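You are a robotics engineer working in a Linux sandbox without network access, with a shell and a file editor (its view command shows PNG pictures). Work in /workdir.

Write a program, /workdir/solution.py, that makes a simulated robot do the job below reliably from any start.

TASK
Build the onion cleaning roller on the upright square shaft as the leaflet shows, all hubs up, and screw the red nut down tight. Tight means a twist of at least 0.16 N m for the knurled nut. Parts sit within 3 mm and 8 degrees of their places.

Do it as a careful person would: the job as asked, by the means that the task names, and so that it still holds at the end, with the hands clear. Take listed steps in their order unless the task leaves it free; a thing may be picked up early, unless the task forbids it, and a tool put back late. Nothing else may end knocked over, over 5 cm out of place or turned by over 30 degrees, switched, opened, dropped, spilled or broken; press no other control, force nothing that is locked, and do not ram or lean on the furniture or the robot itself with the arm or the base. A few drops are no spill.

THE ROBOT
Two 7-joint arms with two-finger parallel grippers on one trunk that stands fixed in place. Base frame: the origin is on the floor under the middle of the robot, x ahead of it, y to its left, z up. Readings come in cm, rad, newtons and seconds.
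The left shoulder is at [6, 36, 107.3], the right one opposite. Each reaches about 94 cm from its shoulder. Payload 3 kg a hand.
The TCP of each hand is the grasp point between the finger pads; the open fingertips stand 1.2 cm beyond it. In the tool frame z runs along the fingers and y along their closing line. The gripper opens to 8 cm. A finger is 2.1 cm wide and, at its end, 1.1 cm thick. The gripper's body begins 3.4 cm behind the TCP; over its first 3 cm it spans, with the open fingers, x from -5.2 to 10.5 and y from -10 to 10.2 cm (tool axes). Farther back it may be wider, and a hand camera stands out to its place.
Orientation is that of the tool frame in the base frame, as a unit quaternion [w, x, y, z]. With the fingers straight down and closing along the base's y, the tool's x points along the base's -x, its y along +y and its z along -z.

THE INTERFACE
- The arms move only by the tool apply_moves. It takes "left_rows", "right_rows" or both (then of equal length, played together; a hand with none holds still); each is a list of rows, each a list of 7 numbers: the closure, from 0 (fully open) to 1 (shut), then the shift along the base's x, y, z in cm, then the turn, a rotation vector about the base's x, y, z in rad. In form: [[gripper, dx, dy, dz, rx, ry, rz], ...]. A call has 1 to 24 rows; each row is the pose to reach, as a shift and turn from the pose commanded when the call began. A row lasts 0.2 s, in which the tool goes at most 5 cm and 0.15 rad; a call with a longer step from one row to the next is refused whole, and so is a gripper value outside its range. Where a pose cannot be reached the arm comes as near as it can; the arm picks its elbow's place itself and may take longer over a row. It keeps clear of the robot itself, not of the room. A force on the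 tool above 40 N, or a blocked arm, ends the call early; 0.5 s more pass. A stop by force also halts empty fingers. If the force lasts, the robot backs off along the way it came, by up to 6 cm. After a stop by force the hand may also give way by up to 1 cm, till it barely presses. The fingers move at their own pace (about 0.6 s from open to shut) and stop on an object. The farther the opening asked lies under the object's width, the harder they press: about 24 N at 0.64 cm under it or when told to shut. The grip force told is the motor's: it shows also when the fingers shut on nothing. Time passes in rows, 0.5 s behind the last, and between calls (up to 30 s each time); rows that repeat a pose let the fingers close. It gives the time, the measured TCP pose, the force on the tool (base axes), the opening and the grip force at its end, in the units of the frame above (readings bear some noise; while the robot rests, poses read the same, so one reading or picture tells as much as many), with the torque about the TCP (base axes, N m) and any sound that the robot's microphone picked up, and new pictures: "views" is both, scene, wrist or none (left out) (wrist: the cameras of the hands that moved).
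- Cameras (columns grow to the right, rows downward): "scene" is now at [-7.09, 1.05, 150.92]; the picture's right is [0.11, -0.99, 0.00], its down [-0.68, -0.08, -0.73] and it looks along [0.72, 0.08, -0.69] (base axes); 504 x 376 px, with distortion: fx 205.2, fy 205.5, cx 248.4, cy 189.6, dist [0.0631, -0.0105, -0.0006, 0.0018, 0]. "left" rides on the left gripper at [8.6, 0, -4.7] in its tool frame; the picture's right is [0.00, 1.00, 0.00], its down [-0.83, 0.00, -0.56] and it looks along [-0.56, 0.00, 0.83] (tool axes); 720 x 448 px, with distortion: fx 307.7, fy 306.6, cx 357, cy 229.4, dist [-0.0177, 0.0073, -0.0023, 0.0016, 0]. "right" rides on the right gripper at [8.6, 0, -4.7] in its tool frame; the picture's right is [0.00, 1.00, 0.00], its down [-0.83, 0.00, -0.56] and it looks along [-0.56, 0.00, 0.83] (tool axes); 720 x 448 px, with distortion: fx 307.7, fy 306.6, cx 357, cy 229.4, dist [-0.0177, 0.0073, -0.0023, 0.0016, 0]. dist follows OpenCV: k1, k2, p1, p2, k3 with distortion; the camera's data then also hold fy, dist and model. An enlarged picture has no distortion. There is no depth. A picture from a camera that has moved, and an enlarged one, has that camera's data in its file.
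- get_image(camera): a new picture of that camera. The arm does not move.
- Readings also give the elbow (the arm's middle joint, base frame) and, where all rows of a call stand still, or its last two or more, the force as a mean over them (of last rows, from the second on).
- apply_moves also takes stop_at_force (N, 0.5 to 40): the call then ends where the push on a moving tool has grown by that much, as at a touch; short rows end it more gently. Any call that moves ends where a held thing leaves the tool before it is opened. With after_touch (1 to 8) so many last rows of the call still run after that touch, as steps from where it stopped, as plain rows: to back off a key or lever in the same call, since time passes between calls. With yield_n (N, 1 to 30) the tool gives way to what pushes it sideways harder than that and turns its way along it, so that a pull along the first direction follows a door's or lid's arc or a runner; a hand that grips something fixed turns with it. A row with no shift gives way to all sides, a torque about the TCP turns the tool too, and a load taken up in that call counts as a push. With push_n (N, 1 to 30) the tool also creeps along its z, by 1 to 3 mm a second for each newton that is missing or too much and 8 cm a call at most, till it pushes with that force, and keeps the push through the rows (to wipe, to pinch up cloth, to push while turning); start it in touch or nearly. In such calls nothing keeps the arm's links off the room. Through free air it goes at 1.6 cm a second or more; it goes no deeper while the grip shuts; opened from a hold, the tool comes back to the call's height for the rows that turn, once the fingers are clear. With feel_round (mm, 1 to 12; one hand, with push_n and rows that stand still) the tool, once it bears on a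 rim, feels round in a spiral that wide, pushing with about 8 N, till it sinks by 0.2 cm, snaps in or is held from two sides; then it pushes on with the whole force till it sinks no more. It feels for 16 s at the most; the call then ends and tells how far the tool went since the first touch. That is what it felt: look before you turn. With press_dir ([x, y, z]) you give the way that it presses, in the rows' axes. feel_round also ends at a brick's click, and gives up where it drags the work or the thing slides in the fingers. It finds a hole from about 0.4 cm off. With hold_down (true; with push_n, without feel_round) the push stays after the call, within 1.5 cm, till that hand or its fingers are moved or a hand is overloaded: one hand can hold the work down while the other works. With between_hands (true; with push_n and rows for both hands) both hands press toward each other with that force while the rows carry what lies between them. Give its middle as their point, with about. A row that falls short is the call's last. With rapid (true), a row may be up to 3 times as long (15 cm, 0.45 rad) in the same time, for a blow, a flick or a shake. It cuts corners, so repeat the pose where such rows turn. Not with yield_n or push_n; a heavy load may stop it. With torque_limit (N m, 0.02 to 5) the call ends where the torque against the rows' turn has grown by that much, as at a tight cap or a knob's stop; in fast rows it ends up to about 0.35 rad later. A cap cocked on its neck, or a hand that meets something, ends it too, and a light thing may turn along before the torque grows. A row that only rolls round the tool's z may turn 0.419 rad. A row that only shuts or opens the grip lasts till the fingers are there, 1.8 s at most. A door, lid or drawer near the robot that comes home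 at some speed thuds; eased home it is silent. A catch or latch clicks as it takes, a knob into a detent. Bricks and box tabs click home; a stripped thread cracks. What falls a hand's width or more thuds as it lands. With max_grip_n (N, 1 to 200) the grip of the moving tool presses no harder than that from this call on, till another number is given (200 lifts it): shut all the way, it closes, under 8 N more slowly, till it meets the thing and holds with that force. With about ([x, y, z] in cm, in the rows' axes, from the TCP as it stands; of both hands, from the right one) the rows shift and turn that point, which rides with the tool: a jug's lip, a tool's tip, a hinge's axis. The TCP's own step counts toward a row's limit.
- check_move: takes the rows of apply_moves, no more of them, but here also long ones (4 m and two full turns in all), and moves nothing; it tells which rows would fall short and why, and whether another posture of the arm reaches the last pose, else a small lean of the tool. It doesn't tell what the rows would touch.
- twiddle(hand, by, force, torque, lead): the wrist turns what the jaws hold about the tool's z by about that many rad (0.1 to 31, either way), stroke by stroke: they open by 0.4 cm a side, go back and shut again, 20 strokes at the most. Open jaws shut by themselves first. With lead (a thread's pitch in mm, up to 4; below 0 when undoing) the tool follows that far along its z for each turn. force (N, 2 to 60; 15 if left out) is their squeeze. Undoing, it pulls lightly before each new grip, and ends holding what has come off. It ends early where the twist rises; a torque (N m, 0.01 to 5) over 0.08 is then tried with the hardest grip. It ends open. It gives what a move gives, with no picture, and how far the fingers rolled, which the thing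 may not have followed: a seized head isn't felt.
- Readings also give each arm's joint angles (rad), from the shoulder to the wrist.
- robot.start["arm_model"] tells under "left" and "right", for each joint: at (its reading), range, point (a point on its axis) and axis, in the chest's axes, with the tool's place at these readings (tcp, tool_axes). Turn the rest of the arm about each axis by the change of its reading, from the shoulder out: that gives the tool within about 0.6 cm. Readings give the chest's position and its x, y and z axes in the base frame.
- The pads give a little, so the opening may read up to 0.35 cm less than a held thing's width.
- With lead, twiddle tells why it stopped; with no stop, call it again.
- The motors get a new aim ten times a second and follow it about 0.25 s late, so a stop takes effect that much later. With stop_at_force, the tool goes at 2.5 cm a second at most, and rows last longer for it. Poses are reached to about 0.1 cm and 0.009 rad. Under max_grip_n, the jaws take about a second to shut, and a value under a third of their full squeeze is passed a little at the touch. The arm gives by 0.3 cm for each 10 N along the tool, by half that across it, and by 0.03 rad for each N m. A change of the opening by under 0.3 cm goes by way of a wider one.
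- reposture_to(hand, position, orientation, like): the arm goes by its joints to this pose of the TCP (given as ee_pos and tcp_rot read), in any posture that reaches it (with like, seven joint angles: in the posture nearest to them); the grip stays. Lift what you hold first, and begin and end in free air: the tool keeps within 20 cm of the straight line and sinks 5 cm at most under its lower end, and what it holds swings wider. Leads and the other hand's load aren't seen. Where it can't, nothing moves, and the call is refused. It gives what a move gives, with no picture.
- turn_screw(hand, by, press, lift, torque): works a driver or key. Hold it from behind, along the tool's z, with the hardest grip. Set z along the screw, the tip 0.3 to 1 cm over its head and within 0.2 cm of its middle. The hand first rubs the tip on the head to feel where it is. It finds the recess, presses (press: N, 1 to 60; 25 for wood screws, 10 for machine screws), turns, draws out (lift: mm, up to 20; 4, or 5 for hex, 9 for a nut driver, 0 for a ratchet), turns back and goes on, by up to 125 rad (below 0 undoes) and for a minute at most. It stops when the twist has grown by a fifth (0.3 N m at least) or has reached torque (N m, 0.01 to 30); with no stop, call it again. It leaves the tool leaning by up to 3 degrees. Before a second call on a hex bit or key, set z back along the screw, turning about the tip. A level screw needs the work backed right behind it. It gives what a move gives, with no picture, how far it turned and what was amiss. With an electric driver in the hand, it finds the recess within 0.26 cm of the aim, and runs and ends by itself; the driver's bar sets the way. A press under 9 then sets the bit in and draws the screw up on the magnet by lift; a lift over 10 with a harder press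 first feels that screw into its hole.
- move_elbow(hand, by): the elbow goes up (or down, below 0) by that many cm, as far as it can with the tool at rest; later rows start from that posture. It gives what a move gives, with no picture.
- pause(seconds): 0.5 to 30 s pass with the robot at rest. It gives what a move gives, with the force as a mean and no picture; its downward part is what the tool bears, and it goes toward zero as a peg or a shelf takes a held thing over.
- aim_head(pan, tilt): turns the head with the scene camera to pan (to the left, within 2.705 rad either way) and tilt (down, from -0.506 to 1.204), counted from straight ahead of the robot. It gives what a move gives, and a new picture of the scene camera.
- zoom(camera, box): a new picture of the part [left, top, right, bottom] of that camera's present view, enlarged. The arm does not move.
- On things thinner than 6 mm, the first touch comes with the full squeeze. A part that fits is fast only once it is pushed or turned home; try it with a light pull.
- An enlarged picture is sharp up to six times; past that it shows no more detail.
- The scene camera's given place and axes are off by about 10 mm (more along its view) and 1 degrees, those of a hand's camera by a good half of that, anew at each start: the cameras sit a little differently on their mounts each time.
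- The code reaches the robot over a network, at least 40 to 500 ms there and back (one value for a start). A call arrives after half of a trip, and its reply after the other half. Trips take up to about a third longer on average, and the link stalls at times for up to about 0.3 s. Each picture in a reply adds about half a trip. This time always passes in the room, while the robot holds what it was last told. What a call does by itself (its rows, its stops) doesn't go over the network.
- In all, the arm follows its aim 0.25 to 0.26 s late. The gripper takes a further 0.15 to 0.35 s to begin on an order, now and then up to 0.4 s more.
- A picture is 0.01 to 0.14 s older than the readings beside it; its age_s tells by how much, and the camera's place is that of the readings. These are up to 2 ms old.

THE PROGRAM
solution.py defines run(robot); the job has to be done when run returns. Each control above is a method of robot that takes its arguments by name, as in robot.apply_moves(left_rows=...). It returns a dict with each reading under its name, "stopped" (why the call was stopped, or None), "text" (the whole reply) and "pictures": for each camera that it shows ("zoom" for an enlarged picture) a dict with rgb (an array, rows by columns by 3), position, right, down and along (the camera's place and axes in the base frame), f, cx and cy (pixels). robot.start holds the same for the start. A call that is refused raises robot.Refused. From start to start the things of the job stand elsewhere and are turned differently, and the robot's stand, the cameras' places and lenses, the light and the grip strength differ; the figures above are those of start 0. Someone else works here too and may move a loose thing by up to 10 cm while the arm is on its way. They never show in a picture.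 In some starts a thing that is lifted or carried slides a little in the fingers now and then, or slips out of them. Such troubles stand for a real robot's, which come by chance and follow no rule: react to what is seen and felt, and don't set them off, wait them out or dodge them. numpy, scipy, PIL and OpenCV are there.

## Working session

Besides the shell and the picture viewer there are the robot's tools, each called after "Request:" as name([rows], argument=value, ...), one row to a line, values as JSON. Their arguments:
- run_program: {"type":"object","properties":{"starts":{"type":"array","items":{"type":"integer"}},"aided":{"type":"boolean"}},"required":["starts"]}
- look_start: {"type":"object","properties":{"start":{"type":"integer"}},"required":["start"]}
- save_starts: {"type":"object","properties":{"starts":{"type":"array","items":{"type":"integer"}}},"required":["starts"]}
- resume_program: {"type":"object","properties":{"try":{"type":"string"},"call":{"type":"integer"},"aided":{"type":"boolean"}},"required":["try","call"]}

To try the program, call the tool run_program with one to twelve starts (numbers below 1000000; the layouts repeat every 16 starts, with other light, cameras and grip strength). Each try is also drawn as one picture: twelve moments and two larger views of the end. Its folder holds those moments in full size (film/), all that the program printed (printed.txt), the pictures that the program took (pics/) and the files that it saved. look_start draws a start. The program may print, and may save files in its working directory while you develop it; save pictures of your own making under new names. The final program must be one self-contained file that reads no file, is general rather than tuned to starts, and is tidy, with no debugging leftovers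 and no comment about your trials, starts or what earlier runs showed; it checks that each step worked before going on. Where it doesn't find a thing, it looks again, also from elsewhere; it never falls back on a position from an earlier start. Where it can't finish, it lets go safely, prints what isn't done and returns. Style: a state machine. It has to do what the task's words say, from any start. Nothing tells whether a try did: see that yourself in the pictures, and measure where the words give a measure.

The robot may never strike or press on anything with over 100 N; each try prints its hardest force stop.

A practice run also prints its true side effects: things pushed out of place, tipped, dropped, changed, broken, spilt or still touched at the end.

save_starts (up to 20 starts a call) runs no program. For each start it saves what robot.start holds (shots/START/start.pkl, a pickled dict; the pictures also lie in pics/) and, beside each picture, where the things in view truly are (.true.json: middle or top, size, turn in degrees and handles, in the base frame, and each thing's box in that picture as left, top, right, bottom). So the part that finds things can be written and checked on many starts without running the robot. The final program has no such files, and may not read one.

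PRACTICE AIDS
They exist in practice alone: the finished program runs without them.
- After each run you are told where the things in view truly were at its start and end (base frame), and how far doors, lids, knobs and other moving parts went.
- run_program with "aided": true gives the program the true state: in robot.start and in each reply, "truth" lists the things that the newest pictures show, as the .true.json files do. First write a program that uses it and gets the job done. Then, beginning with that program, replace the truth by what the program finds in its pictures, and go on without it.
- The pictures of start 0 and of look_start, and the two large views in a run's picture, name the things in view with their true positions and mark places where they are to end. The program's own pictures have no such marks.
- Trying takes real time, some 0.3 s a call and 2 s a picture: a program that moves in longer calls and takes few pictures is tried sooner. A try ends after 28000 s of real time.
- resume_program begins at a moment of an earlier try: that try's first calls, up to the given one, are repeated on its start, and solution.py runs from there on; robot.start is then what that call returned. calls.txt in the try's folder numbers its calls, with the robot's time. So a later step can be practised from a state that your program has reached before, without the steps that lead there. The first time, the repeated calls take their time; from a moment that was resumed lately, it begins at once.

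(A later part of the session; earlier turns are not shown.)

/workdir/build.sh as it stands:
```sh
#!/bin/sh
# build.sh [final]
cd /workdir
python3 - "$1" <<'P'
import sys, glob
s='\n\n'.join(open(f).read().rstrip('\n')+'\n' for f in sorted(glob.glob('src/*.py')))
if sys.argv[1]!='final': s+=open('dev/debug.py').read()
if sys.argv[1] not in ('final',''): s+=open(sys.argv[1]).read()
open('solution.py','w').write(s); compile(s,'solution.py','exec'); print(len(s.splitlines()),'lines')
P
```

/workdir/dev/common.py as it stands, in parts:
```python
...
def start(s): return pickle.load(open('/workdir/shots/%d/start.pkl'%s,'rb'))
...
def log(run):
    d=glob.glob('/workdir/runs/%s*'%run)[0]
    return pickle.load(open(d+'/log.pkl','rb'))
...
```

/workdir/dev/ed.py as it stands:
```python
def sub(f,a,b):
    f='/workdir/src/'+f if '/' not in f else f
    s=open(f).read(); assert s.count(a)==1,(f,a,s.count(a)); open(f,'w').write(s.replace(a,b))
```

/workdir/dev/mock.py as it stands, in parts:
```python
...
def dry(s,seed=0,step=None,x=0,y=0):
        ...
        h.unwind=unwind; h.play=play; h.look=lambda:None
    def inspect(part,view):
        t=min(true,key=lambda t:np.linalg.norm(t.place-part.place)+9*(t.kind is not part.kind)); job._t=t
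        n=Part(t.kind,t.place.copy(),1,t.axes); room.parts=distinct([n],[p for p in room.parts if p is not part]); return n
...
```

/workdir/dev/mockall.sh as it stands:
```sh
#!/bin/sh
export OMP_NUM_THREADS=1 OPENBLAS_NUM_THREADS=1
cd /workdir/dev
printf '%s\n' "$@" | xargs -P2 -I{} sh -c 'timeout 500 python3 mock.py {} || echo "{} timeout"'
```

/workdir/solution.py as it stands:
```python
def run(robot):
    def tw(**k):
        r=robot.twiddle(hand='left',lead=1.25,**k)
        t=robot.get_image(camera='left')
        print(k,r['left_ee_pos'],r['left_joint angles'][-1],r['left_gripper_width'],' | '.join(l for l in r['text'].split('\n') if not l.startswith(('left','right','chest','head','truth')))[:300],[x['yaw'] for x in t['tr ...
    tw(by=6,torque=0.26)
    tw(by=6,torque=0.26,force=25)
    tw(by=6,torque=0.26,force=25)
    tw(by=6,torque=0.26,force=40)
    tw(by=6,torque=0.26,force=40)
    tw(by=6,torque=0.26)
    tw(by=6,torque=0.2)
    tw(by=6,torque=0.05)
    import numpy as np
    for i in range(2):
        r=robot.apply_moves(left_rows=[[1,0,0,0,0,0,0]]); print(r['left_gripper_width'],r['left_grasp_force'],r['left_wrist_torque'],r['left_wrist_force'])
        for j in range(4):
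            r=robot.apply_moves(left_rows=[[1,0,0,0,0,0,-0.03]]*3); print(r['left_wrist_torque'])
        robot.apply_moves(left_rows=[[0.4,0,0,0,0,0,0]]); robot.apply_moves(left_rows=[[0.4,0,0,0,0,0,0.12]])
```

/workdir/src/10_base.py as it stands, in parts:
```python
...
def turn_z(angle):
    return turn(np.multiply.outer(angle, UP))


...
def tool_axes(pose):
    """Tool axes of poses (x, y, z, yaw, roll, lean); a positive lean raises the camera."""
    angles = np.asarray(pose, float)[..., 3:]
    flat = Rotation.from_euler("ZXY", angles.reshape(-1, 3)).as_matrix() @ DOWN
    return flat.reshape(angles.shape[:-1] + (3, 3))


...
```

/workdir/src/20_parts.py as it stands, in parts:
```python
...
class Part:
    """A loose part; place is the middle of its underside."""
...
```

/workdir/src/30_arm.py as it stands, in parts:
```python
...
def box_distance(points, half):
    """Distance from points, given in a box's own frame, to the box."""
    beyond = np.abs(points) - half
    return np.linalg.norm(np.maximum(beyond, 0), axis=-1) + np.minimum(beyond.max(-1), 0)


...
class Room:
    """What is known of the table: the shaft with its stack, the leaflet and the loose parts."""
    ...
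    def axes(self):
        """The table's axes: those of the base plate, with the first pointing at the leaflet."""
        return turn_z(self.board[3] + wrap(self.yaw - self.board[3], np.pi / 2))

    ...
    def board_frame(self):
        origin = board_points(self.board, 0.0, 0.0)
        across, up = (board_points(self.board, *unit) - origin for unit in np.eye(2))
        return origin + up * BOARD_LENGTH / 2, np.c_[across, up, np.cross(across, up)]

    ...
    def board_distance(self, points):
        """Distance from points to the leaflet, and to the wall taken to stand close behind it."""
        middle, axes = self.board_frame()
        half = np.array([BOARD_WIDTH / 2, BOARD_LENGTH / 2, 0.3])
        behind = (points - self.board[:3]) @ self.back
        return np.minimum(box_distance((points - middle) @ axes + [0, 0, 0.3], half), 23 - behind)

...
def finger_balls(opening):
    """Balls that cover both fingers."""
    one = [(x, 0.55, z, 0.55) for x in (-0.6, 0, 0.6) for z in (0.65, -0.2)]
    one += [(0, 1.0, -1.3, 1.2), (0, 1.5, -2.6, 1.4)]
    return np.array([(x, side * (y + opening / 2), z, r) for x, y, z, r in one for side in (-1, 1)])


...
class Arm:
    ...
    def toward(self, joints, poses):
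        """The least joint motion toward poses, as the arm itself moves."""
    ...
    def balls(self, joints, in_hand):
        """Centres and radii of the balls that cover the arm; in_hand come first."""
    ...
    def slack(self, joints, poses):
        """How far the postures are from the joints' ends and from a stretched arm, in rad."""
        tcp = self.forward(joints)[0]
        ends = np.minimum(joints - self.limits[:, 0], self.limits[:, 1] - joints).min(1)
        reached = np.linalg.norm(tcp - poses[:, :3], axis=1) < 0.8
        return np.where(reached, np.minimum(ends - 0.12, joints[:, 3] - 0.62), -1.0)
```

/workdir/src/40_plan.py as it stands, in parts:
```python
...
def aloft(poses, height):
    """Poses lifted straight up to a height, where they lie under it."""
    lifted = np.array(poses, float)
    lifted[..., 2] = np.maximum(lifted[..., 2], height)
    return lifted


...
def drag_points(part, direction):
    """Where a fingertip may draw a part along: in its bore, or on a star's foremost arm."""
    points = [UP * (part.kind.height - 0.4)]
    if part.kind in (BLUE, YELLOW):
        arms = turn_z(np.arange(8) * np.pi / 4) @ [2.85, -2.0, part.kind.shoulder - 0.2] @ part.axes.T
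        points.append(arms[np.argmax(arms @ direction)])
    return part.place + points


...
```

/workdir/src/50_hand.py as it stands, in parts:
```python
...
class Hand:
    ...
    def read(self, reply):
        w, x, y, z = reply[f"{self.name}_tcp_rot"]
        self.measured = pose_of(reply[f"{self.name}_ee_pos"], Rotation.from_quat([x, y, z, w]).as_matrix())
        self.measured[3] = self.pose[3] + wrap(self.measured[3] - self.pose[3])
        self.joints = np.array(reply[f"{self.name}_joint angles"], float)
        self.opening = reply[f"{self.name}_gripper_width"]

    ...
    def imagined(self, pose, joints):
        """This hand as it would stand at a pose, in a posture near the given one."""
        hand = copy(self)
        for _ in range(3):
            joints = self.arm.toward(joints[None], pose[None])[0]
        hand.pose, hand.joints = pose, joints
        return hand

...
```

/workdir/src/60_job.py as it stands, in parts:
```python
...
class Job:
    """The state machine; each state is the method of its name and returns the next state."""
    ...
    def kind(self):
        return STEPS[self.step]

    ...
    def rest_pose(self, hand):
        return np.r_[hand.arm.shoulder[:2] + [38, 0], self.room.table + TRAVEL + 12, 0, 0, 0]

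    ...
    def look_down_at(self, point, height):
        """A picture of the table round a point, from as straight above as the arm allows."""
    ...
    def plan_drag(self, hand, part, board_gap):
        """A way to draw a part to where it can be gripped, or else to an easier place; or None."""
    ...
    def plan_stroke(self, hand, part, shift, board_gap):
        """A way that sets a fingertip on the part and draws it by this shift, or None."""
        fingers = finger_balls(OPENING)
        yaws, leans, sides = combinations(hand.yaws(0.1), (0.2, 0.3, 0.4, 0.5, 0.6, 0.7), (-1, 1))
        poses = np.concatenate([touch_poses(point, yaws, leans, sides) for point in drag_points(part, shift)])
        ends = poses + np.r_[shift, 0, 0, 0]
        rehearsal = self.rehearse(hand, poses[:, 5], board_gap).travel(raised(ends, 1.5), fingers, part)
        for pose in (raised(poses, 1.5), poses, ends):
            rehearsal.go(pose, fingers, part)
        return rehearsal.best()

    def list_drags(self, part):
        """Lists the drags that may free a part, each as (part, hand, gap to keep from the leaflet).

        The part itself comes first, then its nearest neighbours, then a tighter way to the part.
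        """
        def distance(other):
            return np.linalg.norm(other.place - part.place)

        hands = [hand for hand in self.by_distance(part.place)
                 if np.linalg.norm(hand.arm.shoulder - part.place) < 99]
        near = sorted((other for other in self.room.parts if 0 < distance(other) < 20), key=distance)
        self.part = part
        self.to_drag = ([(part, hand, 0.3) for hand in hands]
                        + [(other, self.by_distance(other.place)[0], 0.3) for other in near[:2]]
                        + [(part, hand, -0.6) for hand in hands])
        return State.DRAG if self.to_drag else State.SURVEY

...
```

```bash
cd /workdir/dev; cat > t41.py <<'E'
from common import *
import re
for run in sys.argv[1:]:
  for d in sorted(glob.glob('/workdir/runs/%s*'%run)):
    if not os.path.exists(d+'/first.pkl'): continue
    st=pickle.load(open(d+'/first.pkl','rb')); arms={h:Arm(st,h) for h in HANDS}
    L=pickle.load(open(d+'/log.pkl','rb')); e=L[-1]
    if 'board' not in e: continue
    B=[e['board'] for e in L if e['state']=='approach'][0]
    room=Room(e['foot'],B); room.yaw=0; state=''; out=[]
    for l in open(d+'/log.txt'):
        m=re.match(r' *\d+ +[\d.]+ ([A-Z_]+ \d+)',l)
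        if m: state=m.group(1)
        m=re.match(r' *(\d+) .* move (\w+) .* F (\[.*?\]) w ([\d.]+) q \[(.*?)\]',l)
        if m:
            J=np.array([[float(x) for x in m.group(5).split()]]); c,r=arms[m.group(2)].balls(J,finger_balls(float(m.group(4))))
            b=room.board_distance(c[0])-r
            if b.min()<0.3: out.append('%s %s b%.1f #%d F%s'%(m.group(1),state,b.min(),b.argmin()-16,m.group(3)))
    print(d[-11:],B,out)
E
python3 t41.py 017 019 020 | cut -c1-900; grep -h "leaflet" /workdir/shots/14/pics/*.true.json | head -3; python3 - <<'E'
from common import *
for r in ('019_start46','020_start78','017_start30'):
    last=None
    for e in log(r):
        for t in e['truth'] or []:
            if t['name']=='leaflet' and (t['centre'],t['yaw'])!=last: last=t['centre'],t['yaw']; print(r,e['n'],e['step'],e['state'],last)
E
```

```text
017_start15 [86.5  13.75 73.97  0.05] []
017_start30 [ 65.5  -37.25  73.97   4.63] ['168 DRAG 8 b0.2 #10 F[-0.1, 0.3, -0.8]', '171 DRAG 8 b-0.2 #10 F[0.3, 1.1, 4.2]', '203 DRAG 8 b-0.8 #11 F[0.4, 0.0, 0.5]', '204 DRAG 8 b-1.0 #11 F[2.1, 2.4, 3.3]', '224 DRAG 8 b-0.3 #0 F[1.4, 0.9, 4.3]']
019_start10 [87.5   5.   74.03  6.22] []
019_start12 [86.5   1.75 73.99  0.08] []
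019_start16 [85.75  0.5  74.    0.01] []
019_start17 [86.75  2.75 73.98  6.28] []
019_start18 [87.5   2.75 74.02  0.07] ['170 GRIP 8 b0.1 #22 F[-0.2, 0.9, 0.1]', '171 GRIP 8 b0.1 #22 F[0.5, -0.3, 0.0]']
019_start21 [87.    3.75 73.98  0.03] []
019_start24 [86.5   2.75 74.01  6.23] []
/019_start3 [89.5   1.   73.98  6.27] []
019_start31 [86.5  13.75 74.    0.05] []
019_start46 [ 66.25 -37.25  74.03   4.63] ['207 DRAG 8 b-1.7 #11 F[0.2, 0.3, 0.0]', '208 DRAG 8 b-1.7 #11 F[0.1, 0.2, 0.5]', '231 GRIP 8 b-0.8 #10 F[0.3, -0.7, -0.4]', '232 GRIP 8 b-1.2 #10 F[0.0, 0.5, 0.1]', '233 GRIP 8 b-1.2 #10 F[-0.8, 0.1, 0.0]', '234 GRIP 8 b-1.3 #10 F[-0.4, -0.3, -0.5]']
/019_start6 [88.25  3.5  73.97  6.27] []
/019_start7 [89.75  1.25 73.95  0.01] []
020_start31 [86.5  13.75 73.98  0.07] []
020_start32 [86.    0.75 74.01  0.  ] []
020_start33 [86.75  2.75 73.96  0.  ] []
020_start34 [87.5   2.5  74.01  0.07] []
020_start36 [88.5   1.   74.02  0.07] []
020_start40 [86.75  2.75 73.93  6.24] []
020_start47 [86.5  14.25 74.02  0.07] []Traceback (most recent call last):
  File "/workdir/dev/t41.py", line 9, in <module>
    B=[e['board'] for e in L if e['state']=='approach'][0]
      ~~~~~~~~~~~~~~~~~~~~~~~~~~~~~~~~~~~~~~~~~~~~~~~~~^^^
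IndexError: list index out of range
```

```bash
cd /workdir/dev; cat > t42.py <<'E'
from common import *
class R: pass
r=R(); r.start=start(14); job=Job(r); room=job.room=Room(np.array([64,-17.5,74.]),np.array([65.5,-37.25,74,4.63])); room.yaw=0; room.stack=14; room.stack_radius=4.1
star=Part(YELLOW,np.array([92.8,-43.6,74]),1,turn_z(np.radians(-179)))
room.parts=[star]
h=job.hands[1]; job.hand=h
rng=np.random.default_rng(0); N=30000
for name,rollmax,pts in (('bore',0,[0]),('arms',0,range(1,9)),('bore roll',.6,[0]),('arms roll',.6,range(1,9))):
    P=np.r_[[star.place+UP*1.4],star.place+turn_z(np.arange(8)*np.pi/4)@[2.85,-2.0,0.6]@star.axes.T]
    k=rng.choice(list(pts),N); side=rng.choice([-1,1],N)
    poses=np.c_[np.zeros((N,3)),rng.uniform(-1.8,1.8,N),rng.uniform(-1,1,N)*rollmax,rng.uniform(0,1.0,N)]
    tip=np.c_[np.full(N,-0.9),side*4.55,np.full(N,1.2)]
    poses[:,:3]=P[k]-np.einsum('nij,nj->ni',tool_axes(poses),tip)
    J=np.tile(PLAIN_POSTURE,(N,1)); s0=np.r_[55,-36,110,0,0,0]
    for t in np.linspace(0,1,14): J=h.arm.toward(J,s0+(poses-s0)*t)
    for _ in range(2): J=h.arm.toward(J,poses)
    c,rad=h.arm.balls(J,finger_balls(8)); b=(room.board_distance(c)-rad).min(1); sl=h.arm.slack(J,poses)
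    tb=(c[...,2]-74-rad); ok=(sl>0)&(tb[:,16:].min(1)>0.6)&(tb[:,:16].min(1)>0.1)
    print(name,ok.sum())
    for i in np.flatnonzero(ok)[np.argsort(-b[ok])[:5]]: print('  ',b[i].round(2),sl[i].round(2),P[k[i]],side[i],poses[i],J[i],tb[i,16:].min().round(1))
E
python3 t42.py
```

```text
bore 0
arms 466
   -1.11 0.28 [ 89.92 -41.65  74.6 ] -1 [ 85.41 -42.35  76.07   1.8    0.     0.86] [ 0.14  1.3  -0.15  0.9  -0.87  1.03 -1.18] 1.4
   -1.19 0.27 [ 89.92 -41.65  74.6 ] -1 [ 85.41 -42.36  76.08   1.78   0.     0.81] [ 0.13  1.3  -0.13  0.89 -0.82  1.03 -1.21] 1.7
   -1.22 0.24 [ 89.92 -41.65  74.6 ] -1 [ 85.37 -42.2   76.02   1.8    0.     0.96] [ 0.18  1.34 -0.17  0.86 -0.93  1.08 -1.13] 0.7
   -1.31 0.05 [ 89.92 -41.65  74.6 ] -1 [ 85.37 -41.89  76.09   1.66  -0.     0.76] [ 0.12  1.41 -0.11  0.67 -0.71  1.18 -1.24] 2.1
   -1.31 0.05 [ 89.92 -41.65  74.6 ] -1 [ 85.37 -41.89  76.09   1.67  -0.     0.78] [ 0.12  1.41 -0.12  0.67 -0.73  1.18 -1.24] 2.0
bore roll 21
   -2.89 0.15 [ 92.8 -43.6  75.4] -1 [ 88.24 -44.71  76.37   1.78  -0.11   0.55] [-0.    1.34 -0.05  0.77 -0.61  0.89 -1.4 ] 2.7
   -2.9 0.04 [ 92.8 -43.6  75.4] -1 [ 88.2  -44.36  76.51   1.8   -0.08   0.84] [ 0.09  1.43 -0.15  0.66 -0.83  1.02 -1.24] 1.4
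   -2.9 0.12 [ 92.8 -43.6  75.4] -1 [ 88.24 -44.68  76.39   1.77  -0.11   0.53] [-0.01  1.36 -0.04  0.74 -0.59  0.92 -1.42] 2.9
   -2.96 0.19 [ 92.8 -43.6  75.4] -1 [ 88.22 -44.69  76.26   1.77  -0.14   0.54] [-0.01  1.33 -0.05  0.81 -0.62  0.86 -1.37] 2.5
   -2.98 0.05 [ 92.8 -43.6  75.4] -1 [ 88.36 -45.26  76.11   1.79  -0.14   0.18] [-0.13  1.38  0.11  0.67 -0.3   0.92 -1.74] 3.9
arms roll 100
   -1.39 0.01 [ 89.92 -41.65  74.6 ] 1 [ 92.37 -43.52  78.26   1.13  -0.59   0.21] [-0.01  1.43 -0.06  0.63 -0.59  0.72 -0.7 ] 1.9
   -1.52 0.02 [ 89.92 -41.65  74.6 ] 1 [ 93.07 -40.88  78.12   1.79  -0.51   0.69] [ 0.05  1.45 -0.12  0.64 -0.87  0.68 -0.93] 0.6
   -1.55 0.29 [ 89.92 -41.65  74.6 ] -1 [ 85.39 -42.38  75.99   1.75  -0.02   0.71] [ 0.1   1.28 -0.1   0.91 -0.75  0.99 -1.24] 2.1
   -1.59 0.1 [ 89.92 -41.65  74.6 ] 1 [ 91.35 -44.5   78.18   0.74  -0.6    0.03] [-0.    1.37 -0.1   0.72 -0.55  0.72 -0.38] 1.8
   -1.61 0.1 [ 89.92 -41.65  74.6 ] -1 [ 85.5  -42.32  76.34   1.74   0.05   0.69] [ 0.09  1.37 -0.09  0.72 -0.67  1.14 -1.36] 2.4
```

```bash
cd /workdir/dev; cat > t43.py <<'E'
from common import *
class R: pass
r=R(); r.start=start(14); job=Job(r); room=job.room=Room(np.array([64,-17.5,74.]),np.array([65.5,-37.25,74,4.63])); room.yaw=0; room.stack=14; room.stack_radius=4.1
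star=Part(YELLOW,np.array([92.8,-43.6,74]),1,turn_z(np.radians(-179)))
h=job.hands[1]; job.hand=h
rng=np.random.default_rng(0)
mid,ax=room.board_frame()
def ev(X,P,side):
    poses=np.c_[np.zeros((len(X),3)),X[:,:3]]; op=X[:,3]
    tip=np.c_[np.full(len(X),-0.9),side*(op/2+.55),np.full(len(X),1.2)]
    poses[:,:3]=P-np.einsum('nij,nj->ni',tool_axes(poses),tip)
    J=np.tile(PLAIN_POSTURE,(len(X),1)); J[:,2]=X[:,4]; J[:,0]=-X[:,4]; s0=np.r_[55,-36,110,0,0,0]
    for t in np.linspace(0,1,12): J=h.arm.toward(J,s0+(poses-s0)*t)
    for _ in range(2): J=h.arm.toward(J,poses)
    c,rad=h.arm.balls(J,finger_balls(8)[:0])
    b=(box_distance((c-mid)@ax+[0,0,5],np.array([21,15.2,5]))-rad); wall=(23-(c-room.board[:3])@room.back-rad).min(1)
    sl=h.arm.slack(J,poses); tb=(c[...,2]-74-rad).min(1)
    return np.minimum(b.min(1),wall)+10*np.minimum(sl,0)+3*np.minimum(tb-0.6,0),poses,J,b.argmin(1)
print(ax)
for R0 in ([2.85,-2.0,0.6],[3.3,-2.05,0.6]):
 Ps=star.place+turn_z(np.arange(8)*np.pi/4)@R0@star.axes.T
 for P in Ps[Ps[:,1]>-43]:
  for rollmax in (0,.6):
   best=[]
   for side in (-1,1):
    lo,hi=np.array([-2,-rollmax,0,0,-0.0]),np.array([2,rollmax,1,8,0.0])
    X=rng.uniform(lo,hi,(1500,5))
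    for it in range(5):
        s,poses,J,k=ev(X,P,side); o=np.argsort(-s)[:20]; res=(s[o[0]].round(2),side,X[o[0]],J[o[0]],k[o[0]])
        X=np.r_[X[o],np.clip(X[o][rng.integers(0,20,300)]+rng.normal(0,1,(300,5))*(hi-lo)*0.08*0.7**it,lo,hi)]
    best.append(res)
   print(P,rollmax,*max(best,key=lambda b:b[0]))
E
python3 t43.py
```

```text
[[-1.   -0.04  0.07]
 [ 0.08 -0.5   0.86]
 [ 0.    0.87  0.5 ]]
[ 89.92 -41.65  74.6 ] 0 0.15 -1 [1.64 0.   0.86 7.63 0.  ] [ 0.16  1.46 -0.17  0.59 -0.73  1.26 -1.2 ] 22
[ 89.92 -41.65  74.6 ] 0.6 0.02 -1 [ 1.61 -0.07  0.79  7.65  0.  ] [ 0.13  1.42 -0.12  0.66 -0.74  1.18 -1.14] 22
[ 96.22 -42.94  74.6 ] 0 -2.66 1 [1.71 0.   1.   3.83 0.  ] [ 0.39  1.51 -0.81  0.52  0.05  1.43 -1.34] 30
[ 96.22 -42.94  74.6 ] 0.6 -1.44 -1 [ 1.28 -0.42  1.    3.19  0.  ] [ 0.4   1.68 -1.08  0.34  0.25  1.51 -0.87] 30
[ 94.75 -40.72  74.6 ] 0 -0.96 1 [1.79 0.   1.   7.93 0.  ] [ 0.42  1.57 -0.86  0.47  0.08  1.39 -1.4 ] 22
[ 94.75 -40.72  74.6 ] 0.6 -1.14 1 [-2.    0.32  0.19  8.    0.  ] [ 0.08  1.41 -0.24  0.75  0.42  0.66  1.77] 4
[ 92.14 -40.18  74.6 ] 0 -0.06 -1 [1.78 0.   0.82 8.   0.  ] [ 0.14  1.46 -0.15  0.61 -0.74  1.13 -1.3 ] 22
[ 92.14 -40.18  74.6 ] 0.6 0.41 1 [-1.99  0.23  0.    6.14  0.  ] [ 0.11  1.41 -0.29  0.68  0.23  0.86  1.95] 6
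[ 89.46 -41.61  74.6 ] 0 0.75 -1 [1.65 0.   1.   7.95 0.  ] [ 0.2   1.47 -0.2   0.63 -0.83  1.29 -1.13] 27
[ 89.46 -41.61  74.6 ] 0.6 0.34 -1 [1.7  0.03 0.91 7.66 0.  ] [ 0.16  1.44 -0.15  0.65 -0.82  1.23 -1.21] 22
[ 96.57 -42.65  74.6 ] 0 -2.23 1 [1.86 0.   0.97 6.82 0.  ] [ 0.4   1.5  -0.81  0.55  0.05  1.31 -1.42] 30
[ 96.57 -42.65  74.6 ] 0.6 -1.93 1 [ 1.78 -0.1   1.    7.92  0.  ] [ 0.38  1.55 -0.81  0.47  0.03  1.33 -1.33] 30
[ 94.79 -40.26  74.6 ] 0 -0.58 1 [1.81 0.   1.   8.   0.  ] [ 0.41  1.55 -0.8   0.47  0.03  1.39 -1.39] 30
[ 94.79 -40.26  74.6 ] 0.6 0.01 1 [-2.    0.33  0.08  7.87  0.  ] [ 0.11  1.47 -0.32  0.63  0.32  0.74  1.91] 4
[ 91.85 -39.83  74.6 ] 0 0.27 -1 [1.76 0.   0.79 8.   0.  ] [ 0.14  1.46 -0.14  0.6  -0.72  1.15 -1.3 ] 22
[ 91.85 -39.83  74.6 ] 0.6 0.58 1 [-2.    0.23  0.01  4.96  0.  ] [ 0.11  1.43 -0.29  0.65  0.23  0.87  1.96] 6
```

```bash
cd /workdir/dev; sed -i 's/np.array(\[-2,-rollmax,0,0,-0.0\]),np.array(\[2,rollmax,1,8,0.0\])/np.array([-4,-rollmax,0,8,-0.0]),np.array([4,rollmax,1,8,0.0])/; s/Ps\[Ps\[:,1\]>-43\]/np.r_[Ps[Ps[:,1]>-42.5],[star.place+UP*1.4]]/' t43.py; python3 t43.py; grep -h -B9 "push_n': 4" ../runs/020_start78/log.txt | grep "plan [1-9]\|push_n" | cut -c1-210
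```

```text
[[-1.   -0.04  0.07]
 [ 0.08 -0.5   0.86]
 [ 0.    0.87  0.5 ]]
[ 89.92 -41.65  74.6 ] 0 0.37 -1 [1.64 0.   0.89 8.   0.  ] [ 0.17  1.46 -0.17  0.6  -0.75  1.27 -1.19] 22
[ 89.92 -41.65  74.6 ] 0.6 0.51 -1 [1.64 0.   0.9  8.   0.  ] [ 0.17  1.45 -0.18  0.62 -0.76  1.26 -1.18] 22
[ 94.75 -40.72  74.6 ] 0 -0.5 1 [3.52 0.   0.54 8.   0.  ] [-0.27  1.56  0.68  0.62 -0.56  0.59 -3.52] 9
[ 94.75 -40.72  74.6 ] 0.6 0.56 1 [3.65 0.25 0.42 8.   0.  ] [-0.18  1.52  0.45  0.63 -0.61  0.59 -3.53] 9
[ 92.14 -40.18  74.6 ] 0 -0.05 -1 [1.79 0.   0.87 8.   0.  ] [ 0.15  1.47 -0.17  0.59 -0.78  1.14 -1.28] 22
[ 92.14 -40.18  74.6 ] 0.6 1.11 1 [3.69 0.33 0.16 8.   0.  ] [-0.06  1.45  0.24  0.64 -0.58  0.81 -3.43] 8
[ 92.8 -43.6  75.4] 0 -1.11 1 [3.52 0.   0.38 8.   0.  ] [-0.26  1.47  0.53  0.64 -0.44  0.77 -3.53] 9
[ 92.8 -43.6  75.4] 0.6 -0.2 1 [3.61 0.36 0.22 8.   0.  ] [-0.1   1.46  0.23  0.62 -0.6   0.76 -3.38] 6
[ 89.46 -41.61  74.6 ] 0 0.55 -1 [1.67 0.   0.93 8.   0.  ] [ 0.17  1.46 -0.16  0.62 -0.83  1.25 -1.17] 22
[ 89.46 -41.61  74.6 ] 0.6 0.5 -1 [ 1.59 -0.    0.84  8.    0.  ] [ 0.16  1.46 -0.16  0.59 -0.7   1.29 -1.18] 30
[ 94.79 -40.26  74.6 ] 0 -0.36 1 [3.53 0.   0.54 8.   0.  ] [-0.27  1.56  0.69  0.62 -0.56  0.59 -3.53] 9
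[ 94.79 -40.26  74.6 ] 0.6 0.68 1 [3.59 0.23 0.46 8.   0.  ] [-0.18  1.53  0.46  0.62 -0.62  0.56 -3.45] 9
[ 91.85 -39.83  74.6 ] 0 0.24 -1 [1.83 0.   0.89 8.   0.  ] [ 0.15  1.46 -0.14  0.62 -0.85  1.11 -1.27] 27
[ 91.85 -39.83  74.6 ] 0.6 1.33 1 [3.78 0.31 0.09 8.   0.  ] [-0.05  1.46  0.24  0.61 -0.56  0.87 -3.53] 8
[ 92.8 -43.6  75.4] 0 -1.13 1 [3.51 0.   0.38 8.   0.  ] [-0.26  1.47  0.53  0.63 -0.44  0.77 -3.52] 9
[ 92.8 -43.6  75.4] 0.6 -0.22 1 [3.63 0.37 0.21 8.   0.  ] [-0.1   1.45  0.22  0.64 -0.61  0.75 -3.39] 6
  87  257.1    plan 2 / 4 (1.44, array([ 63.87, -17.34,  96.94,   2.31,   0.  ,   0.45]))
  87  257.1    plan 6 / 1752 (0.45, array([ 79.93, -10.48,  76.91,   2.34,   0.  ,   0.7 ]))
  94  299.0    move right 23 {'push_n': 4, 'press_dir': [0, 0, -1]} [79.96, -10.53, 76.8] e [ 0.05 -0.05 -0.46  0.46 -0.34 -0.3 ] F [0.7, 0.0, 3.7] w 8.0 q [ 0.4   1.11  0.05  1.18 -1.01  0.85 -1.22]  
 163  480.1    plan 1 / 1752 (0.04, array([ 80.86, -27.37,  76.11,   3.18,   0.  ,   0.7 ]))
 170  514.8    move right 23 {'push_n': 4, 'press_dir': [0, 0, -1]} [80.9, -27.25, 76.33] e [ 0.    0.17 -0.73  0.63  0.07 -0.04] F [0.4, 0.4, 3.4] w 7.99 q [ 0.26  1.03 -0.29  1.61 -0.69 -0.25 -2.25]  
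 179  543.0    plan 1 / 1752 (0.04, array([ 90.99, -27.73,  76.06,   3.48,   0.  ,   0.4 ]))
 186  579.8    move right 23 {'push_n': 4, 'press_dir': [0, 0, -1]} [91.08, -27.73, 76.26] e [-0.    0.05 -1.06 -0.12  0.17 -0.18] F [-0.2, -0.3, 3.8] w 7.99 q [-0.11  1.42  0.44  0.75 -0.44  0.65 -3.3 ]  
 195  608.5    plan 4 / 4 (0.59, array([ 63.88, -17.5 ,  96.86,   3.56,   0.  ,   0.3 ]))
 195  608.5    plan 1 / 1752 (0.05, array([ 88.63, -28.77,  76.91,   3.08,   0.  ,   0.7 ]))
 202  643.1    move right 18 {'push_n': 4, 'press_dir': [0, 0, -1]} [88.64, -28.84, 76.6] e [-0.06  0.01 -1.84 -0.07  0.13  0.01] F [0.5, -0.8, 3.0] w 7.99 q [ 0.    1.2   0.03  1.19 -0.87  0.09 -2.24]  
 305  907.4    plan 3 / 4 (0.34, array([ 64.05, -17.4 ,  96.06,   0.69,   0.  ,   0.3 ]))
 305  907.4    plan 70 / 876 (0.85, array([ 32.69, -26.  ,  76.69,   0.21,   0.  ,   0.5 ]))
 312  941.2    move right 23 {'push_n': 4, 'press_dir': [0, 0, -1]} [32.77, -26.02, 76.51] e [ 0.16 -0.09 -0.46 -0.01 -0.24  0.07] F [-0.2, -1.1, 4.3] w 8.02 q [ 0.02  0.29  0.27  2.71 -0.05  0.66  0.15]  
```

```bash
cd /workdir/dev; sed -i 's/np.array(\[-4,-rollmax,0,8,-0.0\])/np.array([-4,-rollmax,0,0,-0.0])/; s/+3\*np.minimum(tb-0.6,0)/+3*np.minimum(tb-0.6,0)-10*np.maximum(side*np.sin(X[:,1])*(op+1.1),0)/; s/(1500,5)/(3000,5)/' t43.py; python3 t43.py
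```

```text
[[-1.   -0.04  0.07]
 [ 0.08 -0.5   0.86]
 [ 0.    0.87  0.5 ]]
[ 89.92 -41.65  74.6 ] 0 0.22 -1 [1.7  0.   0.93 8.   0.  ] [ 0.16  1.46 -0.16  0.63 -0.84  1.22 -1.18] 27
[ 89.92 -41.65  74.6 ] 0.6 -0.22 -1 [3.85 0.6  0.   4.47 0.  ] [-0.04  1.43  0.06  0.62 -0.72  0.78 -3.44] 4
[ 94.75 -40.72  74.6 ] 0 -0.54 1 [3.52 0.   0.55 8.   0.  ] [-0.28  1.56  0.68  0.63 -0.57  0.58 -3.51] 9
[ 94.75 -40.72  74.6 ] 0.6 -0.83 1 [ 3.48 -0.02  0.58  6.37  0.  ] [-0.29  1.58  0.71  0.61 -0.59  0.55 -3.49] 9
[ 92.14 -40.18  74.6 ] 0 -0.28 1 [3.57 0.   0.32 8.   0.  ] [-0.21  1.47  0.51  0.63 -0.43  0.82 -3.53] 8
[ 92.14 -40.18  74.6 ] 0.6 0.45 -1 [3.63 0.6  0.28 4.61 0.  ] [-0.08  1.45  0.11  0.64 -0.79  0.6  -3.25] 6
[ 92.8 -43.6  75.4] 0 -1.15 1 [3.5  0.   0.39 7.27 0.  ] [-0.26  1.48  0.54  0.63 -0.44  0.75 -3.52] 6
[ 92.8 -43.6  75.4] 0.6 -0.95 -1 [3.46 0.6  0.37 1.97 0.  ] [-0.09  1.46  0.07  0.62 -0.81  0.59 -3.1 ] 4
[ 89.46 -41.61  74.6 ] 0 0.4 -1 [1.64 0.   0.83 8.   0.  ] [ 0.14  1.44 -0.13  0.63 -0.75  1.24 -1.2 ] 22
[ 89.46 -41.61  74.6 ] 0.6 0.01 -1 [1.66 0.01 0.77 7.38 0.  ] [ 0.12  1.42 -0.11  0.64 -0.71  1.21 -1.25] 22
[ 94.79 -40.26  74.6 ] 0 -0.39 1 [3.52 0.   0.54 7.89 0.  ] [-0.27  1.56  0.68  0.61 -0.56  0.59 -3.52] 9
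[ 94.79 -40.26  74.6 ] 0.6 2.3 -1 [-3.87  0.52  0.97  0.9   0.  ] [ 0.61  1.25 -0.61  1.11  1.42 -0.23  2.06] 10
[ 91.85 -39.83  74.6 ] 0 0.19 -1 [1.76 0.   0.79 7.79 0.  ] [ 0.14  1.46 -0.14  0.6  -0.72  1.15 -1.31] 22
[ 91.85 -39.83  74.6 ] 0.6 0.83 -1 [3.75 0.6  0.2  3.89 0.  ] [-0.07  1.46  0.12  0.62 -0.76  0.63 -3.37] 4
[ 92.8 -43.6  75.4] 0 -1.21 1 [3.48 0.   0.4  7.24 0.  ] [-0.27  1.47  0.53  0.65 -0.45  0.73 -3.48] 9
[ 92.8 -43.6  75.4] 0.6 -0.94 -1 [3.43 0.6  0.38 2.37 0.  ] [-0.09  1.46  0.07  0.62 -0.81  0.59 -3.06] 4
```

```bash
cd /workdir; PYTHONPATH=dev python3 - <<'E'
from ed import sub
sub('60_job.py','(0.2, 0.3, 0.4, 0.5, 0.6, 0.7), (-1, 1))','np.linspace(0.2, 0.9, 8), (-1, 1))')
sub('40_plan.py','''or on a star's foremost arm."""''','''or on a star's two foremost arms."""''')
sub('40_plan.py','''[2.85, -2.0, part.kind.shoulder - 0.2] @ part.axes.T
        points.append(arms[np.argmax(arms @ direction)])''','''[2.95, -2.0, part.kind.shoulder - 0.2] @ part.axes.T
        points.extend(arms[np.argsort(arms @ direction)[-2:]])''')
sub('60_job.py','''[(part, hand, 0.3) for hand in hands]''','''[(part, hand, 0.1) for hand in hands]''')
sub('60_job.py','''[(part, hand, -0.6) for hand in hands])''','''[(part, hand, gap) for gap in (-0.6, -1.5) for hand in hands])''')
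E
cd dev; sed -i 's/def inspect(part,view):/def inspect(part,view):/' mock.py; cat > t44.py <<'E'
from common import *
class R: pass
r=R(); r.start=start(14); job=Job(r); room=job.room=Room(np.array([64,-17.5,74.]),np.array([65.5,-37.25,74,4.63])); room.yaw=0; room.stack=14; room.stack_radius=4.1
star=Part(YELLOW,np.array([92.8,-43.6,74]),1,turn_z(np.radians(-179)))
blue=Part(BLUE,np.array([91.9,-25.3,74]),1,turn_z(0))
h=job.hands[1]; job.hand=h; job.step=8; job.part=star
h.pose=job.rest_pose(h); h.joints=h.imagined(h.pose,np.array(PLAIN_POSTURE)).joints
def play(poses,**o):
    for p in poses:
        J=h.joints[None]
        for _ in range(2): J=h.arm.toward(J,p[None])
        h.joints=J[0]
    h.pose=h.measured=np.array(poses[-1]); return True
h.play=play; h.look=lambda:None
room.parts=[star]
for where in ('rest','look'):
  if where=='look': job.look_down_at(star.place,34); print(h.pose,h.joints)
  for parts in ([star],[star,blue]):
    room.parts=parts
    for gap in (0.1,-0.6,-1.5):
        t=time.time(); w=job.plan_drag(h,star,gap); print(where,len(parts),gap,w and (w[-2],w[-1][:2]-w[-2][:2]),round(time.time()-t),flush=True)
        if w: break
E
timeout 560 python3 t44.py
```

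```text
rest 1 0.1 None 31
rest 1 -0.6 None 33
rest 1 -1.5 (array([ 93.67, -35.84,  76.05,   2.7 ,   0.  ,   0.9 ]), array([-2.74,  7.52])) 9
rest 2 0.1 None 40
rest 2 -0.6 None 44
rest 2 -1.5 None 44
[ 89.46 -40.54  99.31   2.4    0.     0.6 ] [-0.01  0.82  0.02  1.18 -0.6   0.76 -2.04]
look 1 0.1 None 29
look 1 -0.6 None 28
look 1 -1.5 (array([ 90.81, -35.72,  76.06,   3.5 ,   0.  ,   0.4 ]), array([-2.74,  7.52])) 9
look 2 0.1 None 25
look 2 -0.6 None 24
look 2 -1.5 (array([ 91.54, -39.21,  76.86,   3.5 ,   0.  ,   0.4 ]), array([-1.71,  4.7 ])) 16
```

```bash
cd /workdir/dev; cat > t45.py <<'E'
exec(open('t44.py').read().split("room.parts=[star]")[0])
room.parts=[star]; rng=np.random.default_rng(int(sys.argv[1])); N=20000
Ps=np.r_[star.place+turn_z(np.arange(8)*np.pi/4)@[2.95,-2.0,0.6]@star.axes.T,[star.place+UP*1.4]]; Ps=Ps[(Ps[:,1]>-42.5)|(Ps[:,2]>75)]
for op in (0,8):
    k=rng.integers(0,len(Ps),N); side=rng.choice([-1,1],N); roll=-side*np.maximum(rng.uniform(-0.3,0.6,N),0)
    yaw=rng.uniform(1.2,4.2,N)*rng.choice([-1,1],N)
    poses=np.c_[np.zeros((N,3)),yaw,roll,rng.uniform(0.1,1.25,N)]
    tip=np.c_[np.full(N,-0.9),side*(op/2+.55),np.full(N,1.2)]
    poses[:,:3]=Ps[k]-np.einsum('nij,nj->ni',tool_axes(poses),tip)
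    J=np.tile(h.joints,(N,1)); s0=h.pose; up=aloft(poses,104)
    for t in np.linspace(0,1,14): J=h.arm.toward(J,s0+(up-s0)*t)
    for t in np.linspace(0,1,6): J=h.arm.toward(J,up+(poses-up)*t)
    J=h.arm.toward(J,poses)
    c,rad=h.arm.balls(J,finger_balls(op)); b=(room.board_distance(c)-rad).min(1); sl=h.arm.slack(J,poses)
    tb=(c[...,2]-74-rad); ok=(sl>0)&(tb[:,16:].min(1)>0.5)
    print(op,ok.sum(),(b[ok]>0.3).sum(),(b[ok]>1).sum())
    for i in np.flatnonzero(ok)[np.argsort(-b[ok])[:7]]: print('  ',b[i].round(2),sl[i].round(2),Ps[k[i]],side[i],poses[i],J[i],tb[i,16:].min().round(1))
E
OMP_NUM_THREADS=1 python3 t45.py 0
```

```text
0 1469 0 0
   0.23 0.02 [ 92.07 -40.11  74.6 ] -1 [ 92.49 -39.73  76.09   3.7    0.44   0.26] [-0.05  1.43  0.05  0.67 -0.43  0.61 -3.51] 1.1
   -1.12 0.05 [ 92.07 -40.11  74.6 ] 1 [ 91.75 -40.74  76.03   1.27  -0.47   0.16] [-0.01  1.43 -0.02  0.67 -0.43  0.68 -0.96] 0.8
   -1.22 0.1 [ 92.07 -40.11  74.6 ] 1 [ 91.72 -40.78  76.01   1.24  -0.48   0.13] [-0.02  1.4  -0.02  0.72 -0.41  0.64 -0.94] 0.8
   -1.25 0.05 [ 92.8 -43.6  75.4] -1 [ 93.13 -43.12  76.89   3.65   0.55   0.29] [-0.06  1.44 -0.    0.67 -0.54  0.54 -3.4 ] 0.9
   -1.39 0.14 [ 89.82 -41.65  74.6 ] 1 [ 89.66 -41.94  76.16   1.38  -0.42   0.43] [ 0.03  1.37 -0.07  0.76 -0.63  0.81 -0.87] 0.6
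   -1.44 0.0 [ 92.07 -40.11  74.6 ] -1 [ 92.33 -39.78  76.14  -2.27   0.37   0.36] [ 0.01  1.38 -0.12  0.81  0.34  0.47  1.96] 1.4
   -1.47 0.1 [ 92.07 -40.11  74.6 ] -1 [ 91.38 -40.1   76.04   2.21   0.     0.93] [ 0.1   1.43 -0.13  0.72 -1.06  0.75 -1.38] 1.0
8 2063 0 0
   -0.88 0.05 [ 94.75 -40.62  74.6 ] 1 [ 93.62 -36.21  76.1    3.4   -0.     0.61] [-0.17  1.47  0.36  0.72 -0.21  0.41 -3.48] 3.0
   -0.94 0.1 [ 94.75 -40.62  74.6 ] 1 [ 93.72 -36.18  76.1    3.38  -0.     0.62] [-0.17  1.48  0.36  0.72 -0.23  0.38 -3.43] 2.9
   -0.96 0.04 [ 94.75 -40.62  74.6 ] 1 [ 94.1  -36.18  76.3    3.29  -0.04   0.63] [-0.16  1.5   0.35  0.66 -0.24  0.4  -3.33] 2.8
   -1.01 0.0 [ 92.07 -40.11  74.6 ] 1 [ 88.64 -37.08  76.02  -2.19  -0.     0.31] [-0.05  1.4  -0.02  0.64  0.35  0.96  1.95] 4.4
   -1.05 0.04 [ 92.07 -40.11  74.6 ] 1 [ 93.98 -35.97  76.07   2.65  -0.     0.84] [ 0.04  1.48 -0.08  0.66 -0.92  0.41 -1.83] 1.6
   -1.1 0.06 [ 92.07 -40.11  74.6 ] 1 [ 91.13 -35.64  76.05   3.44  -0.     0.38] [-0.1   1.38  0.2   0.76 -0.09  0.66 -3.47] 4.1
   -1.13 0.01 [ 92.07 -40.11  74.6 ] 1 [ 88.54 -37.2   76.02  -2.16  -0.     0.32] [-0.05  1.4  -0.02  0.63  0.36  0.97  1.92] 4.4
```

```bash
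cd /workdir/dev; sed -i 's/timeout 500/timeout ${T:-500}/' mockall.sh; T=570 ./mockall.sh 14 15:0:11:80:8 0:0:13:60:4 0:0:13:68:-4 0:0:13:80:9 0:0:14:78:-3 0:0:10:77:8 0:0:5:63:-7 | cut -c1-700
```

```text
15 0 ok 45 [2.16 0.1 ] 11@80,8 SURVEY11 A11 DRAG11[80.  8.]l DRAG11[80.  8.]r by[-6.1 -5.1] A11
0 0 ok 11 [9.   0.34] 13@60,4 SURVEY13 A13 DRAG13[60.  4.]l by[-1.4 -7.9] A13
0 0 ok 3 [6.43 0.34] 13@68,-4 SURVEY13 13:[68. -4.]0.75
0 0 ok 9 [0.92 0.27] 13@80,9 SURVEY13 A13 DRAG13[80.  9.]l by[-4.   6.9] A13 13:[76. 16.]0.45
0 0 ok 4 [2.07 0.22] 14@78,-3 SURVEY14 A14 14:[78. -3.]0.75
0 0 ok 13 [0.93 0.05] 10@77,8 SURVEY10 A10 DRAG10[77.  8.]l by[2.5 4.3] A10 10:[80. 12.]0.60
0 0 ok 4 [9.   0.34] 5@63,-7 SURVEY5
14 0 ok 160 [-1.34  0.02] U A4 DRAG4[ 90. -11.]r by[-6.9  4. ] A4 U A8 DRAG8[ 93. -44.]r DRAG8[ 92. -25.]r by[-6.9  4. ] A8 A8 DRAG8[ 93. -44.]r DRAG8[ 93. -44.]r DRAG8[ 93. -44.]r !drag:r(b-0.1 s0.13) by[0. 8.] A8 A8 DRAG8[ 93. -36.]r by[-6.9  4. ] A8 U 15:[ 36. -26.]0.45 U
```

```bash
cd /workdir; ./build.sh; awk 'length>110{print FILENAME": "FNR}' src/*.py
```

```text
1629 lines
```

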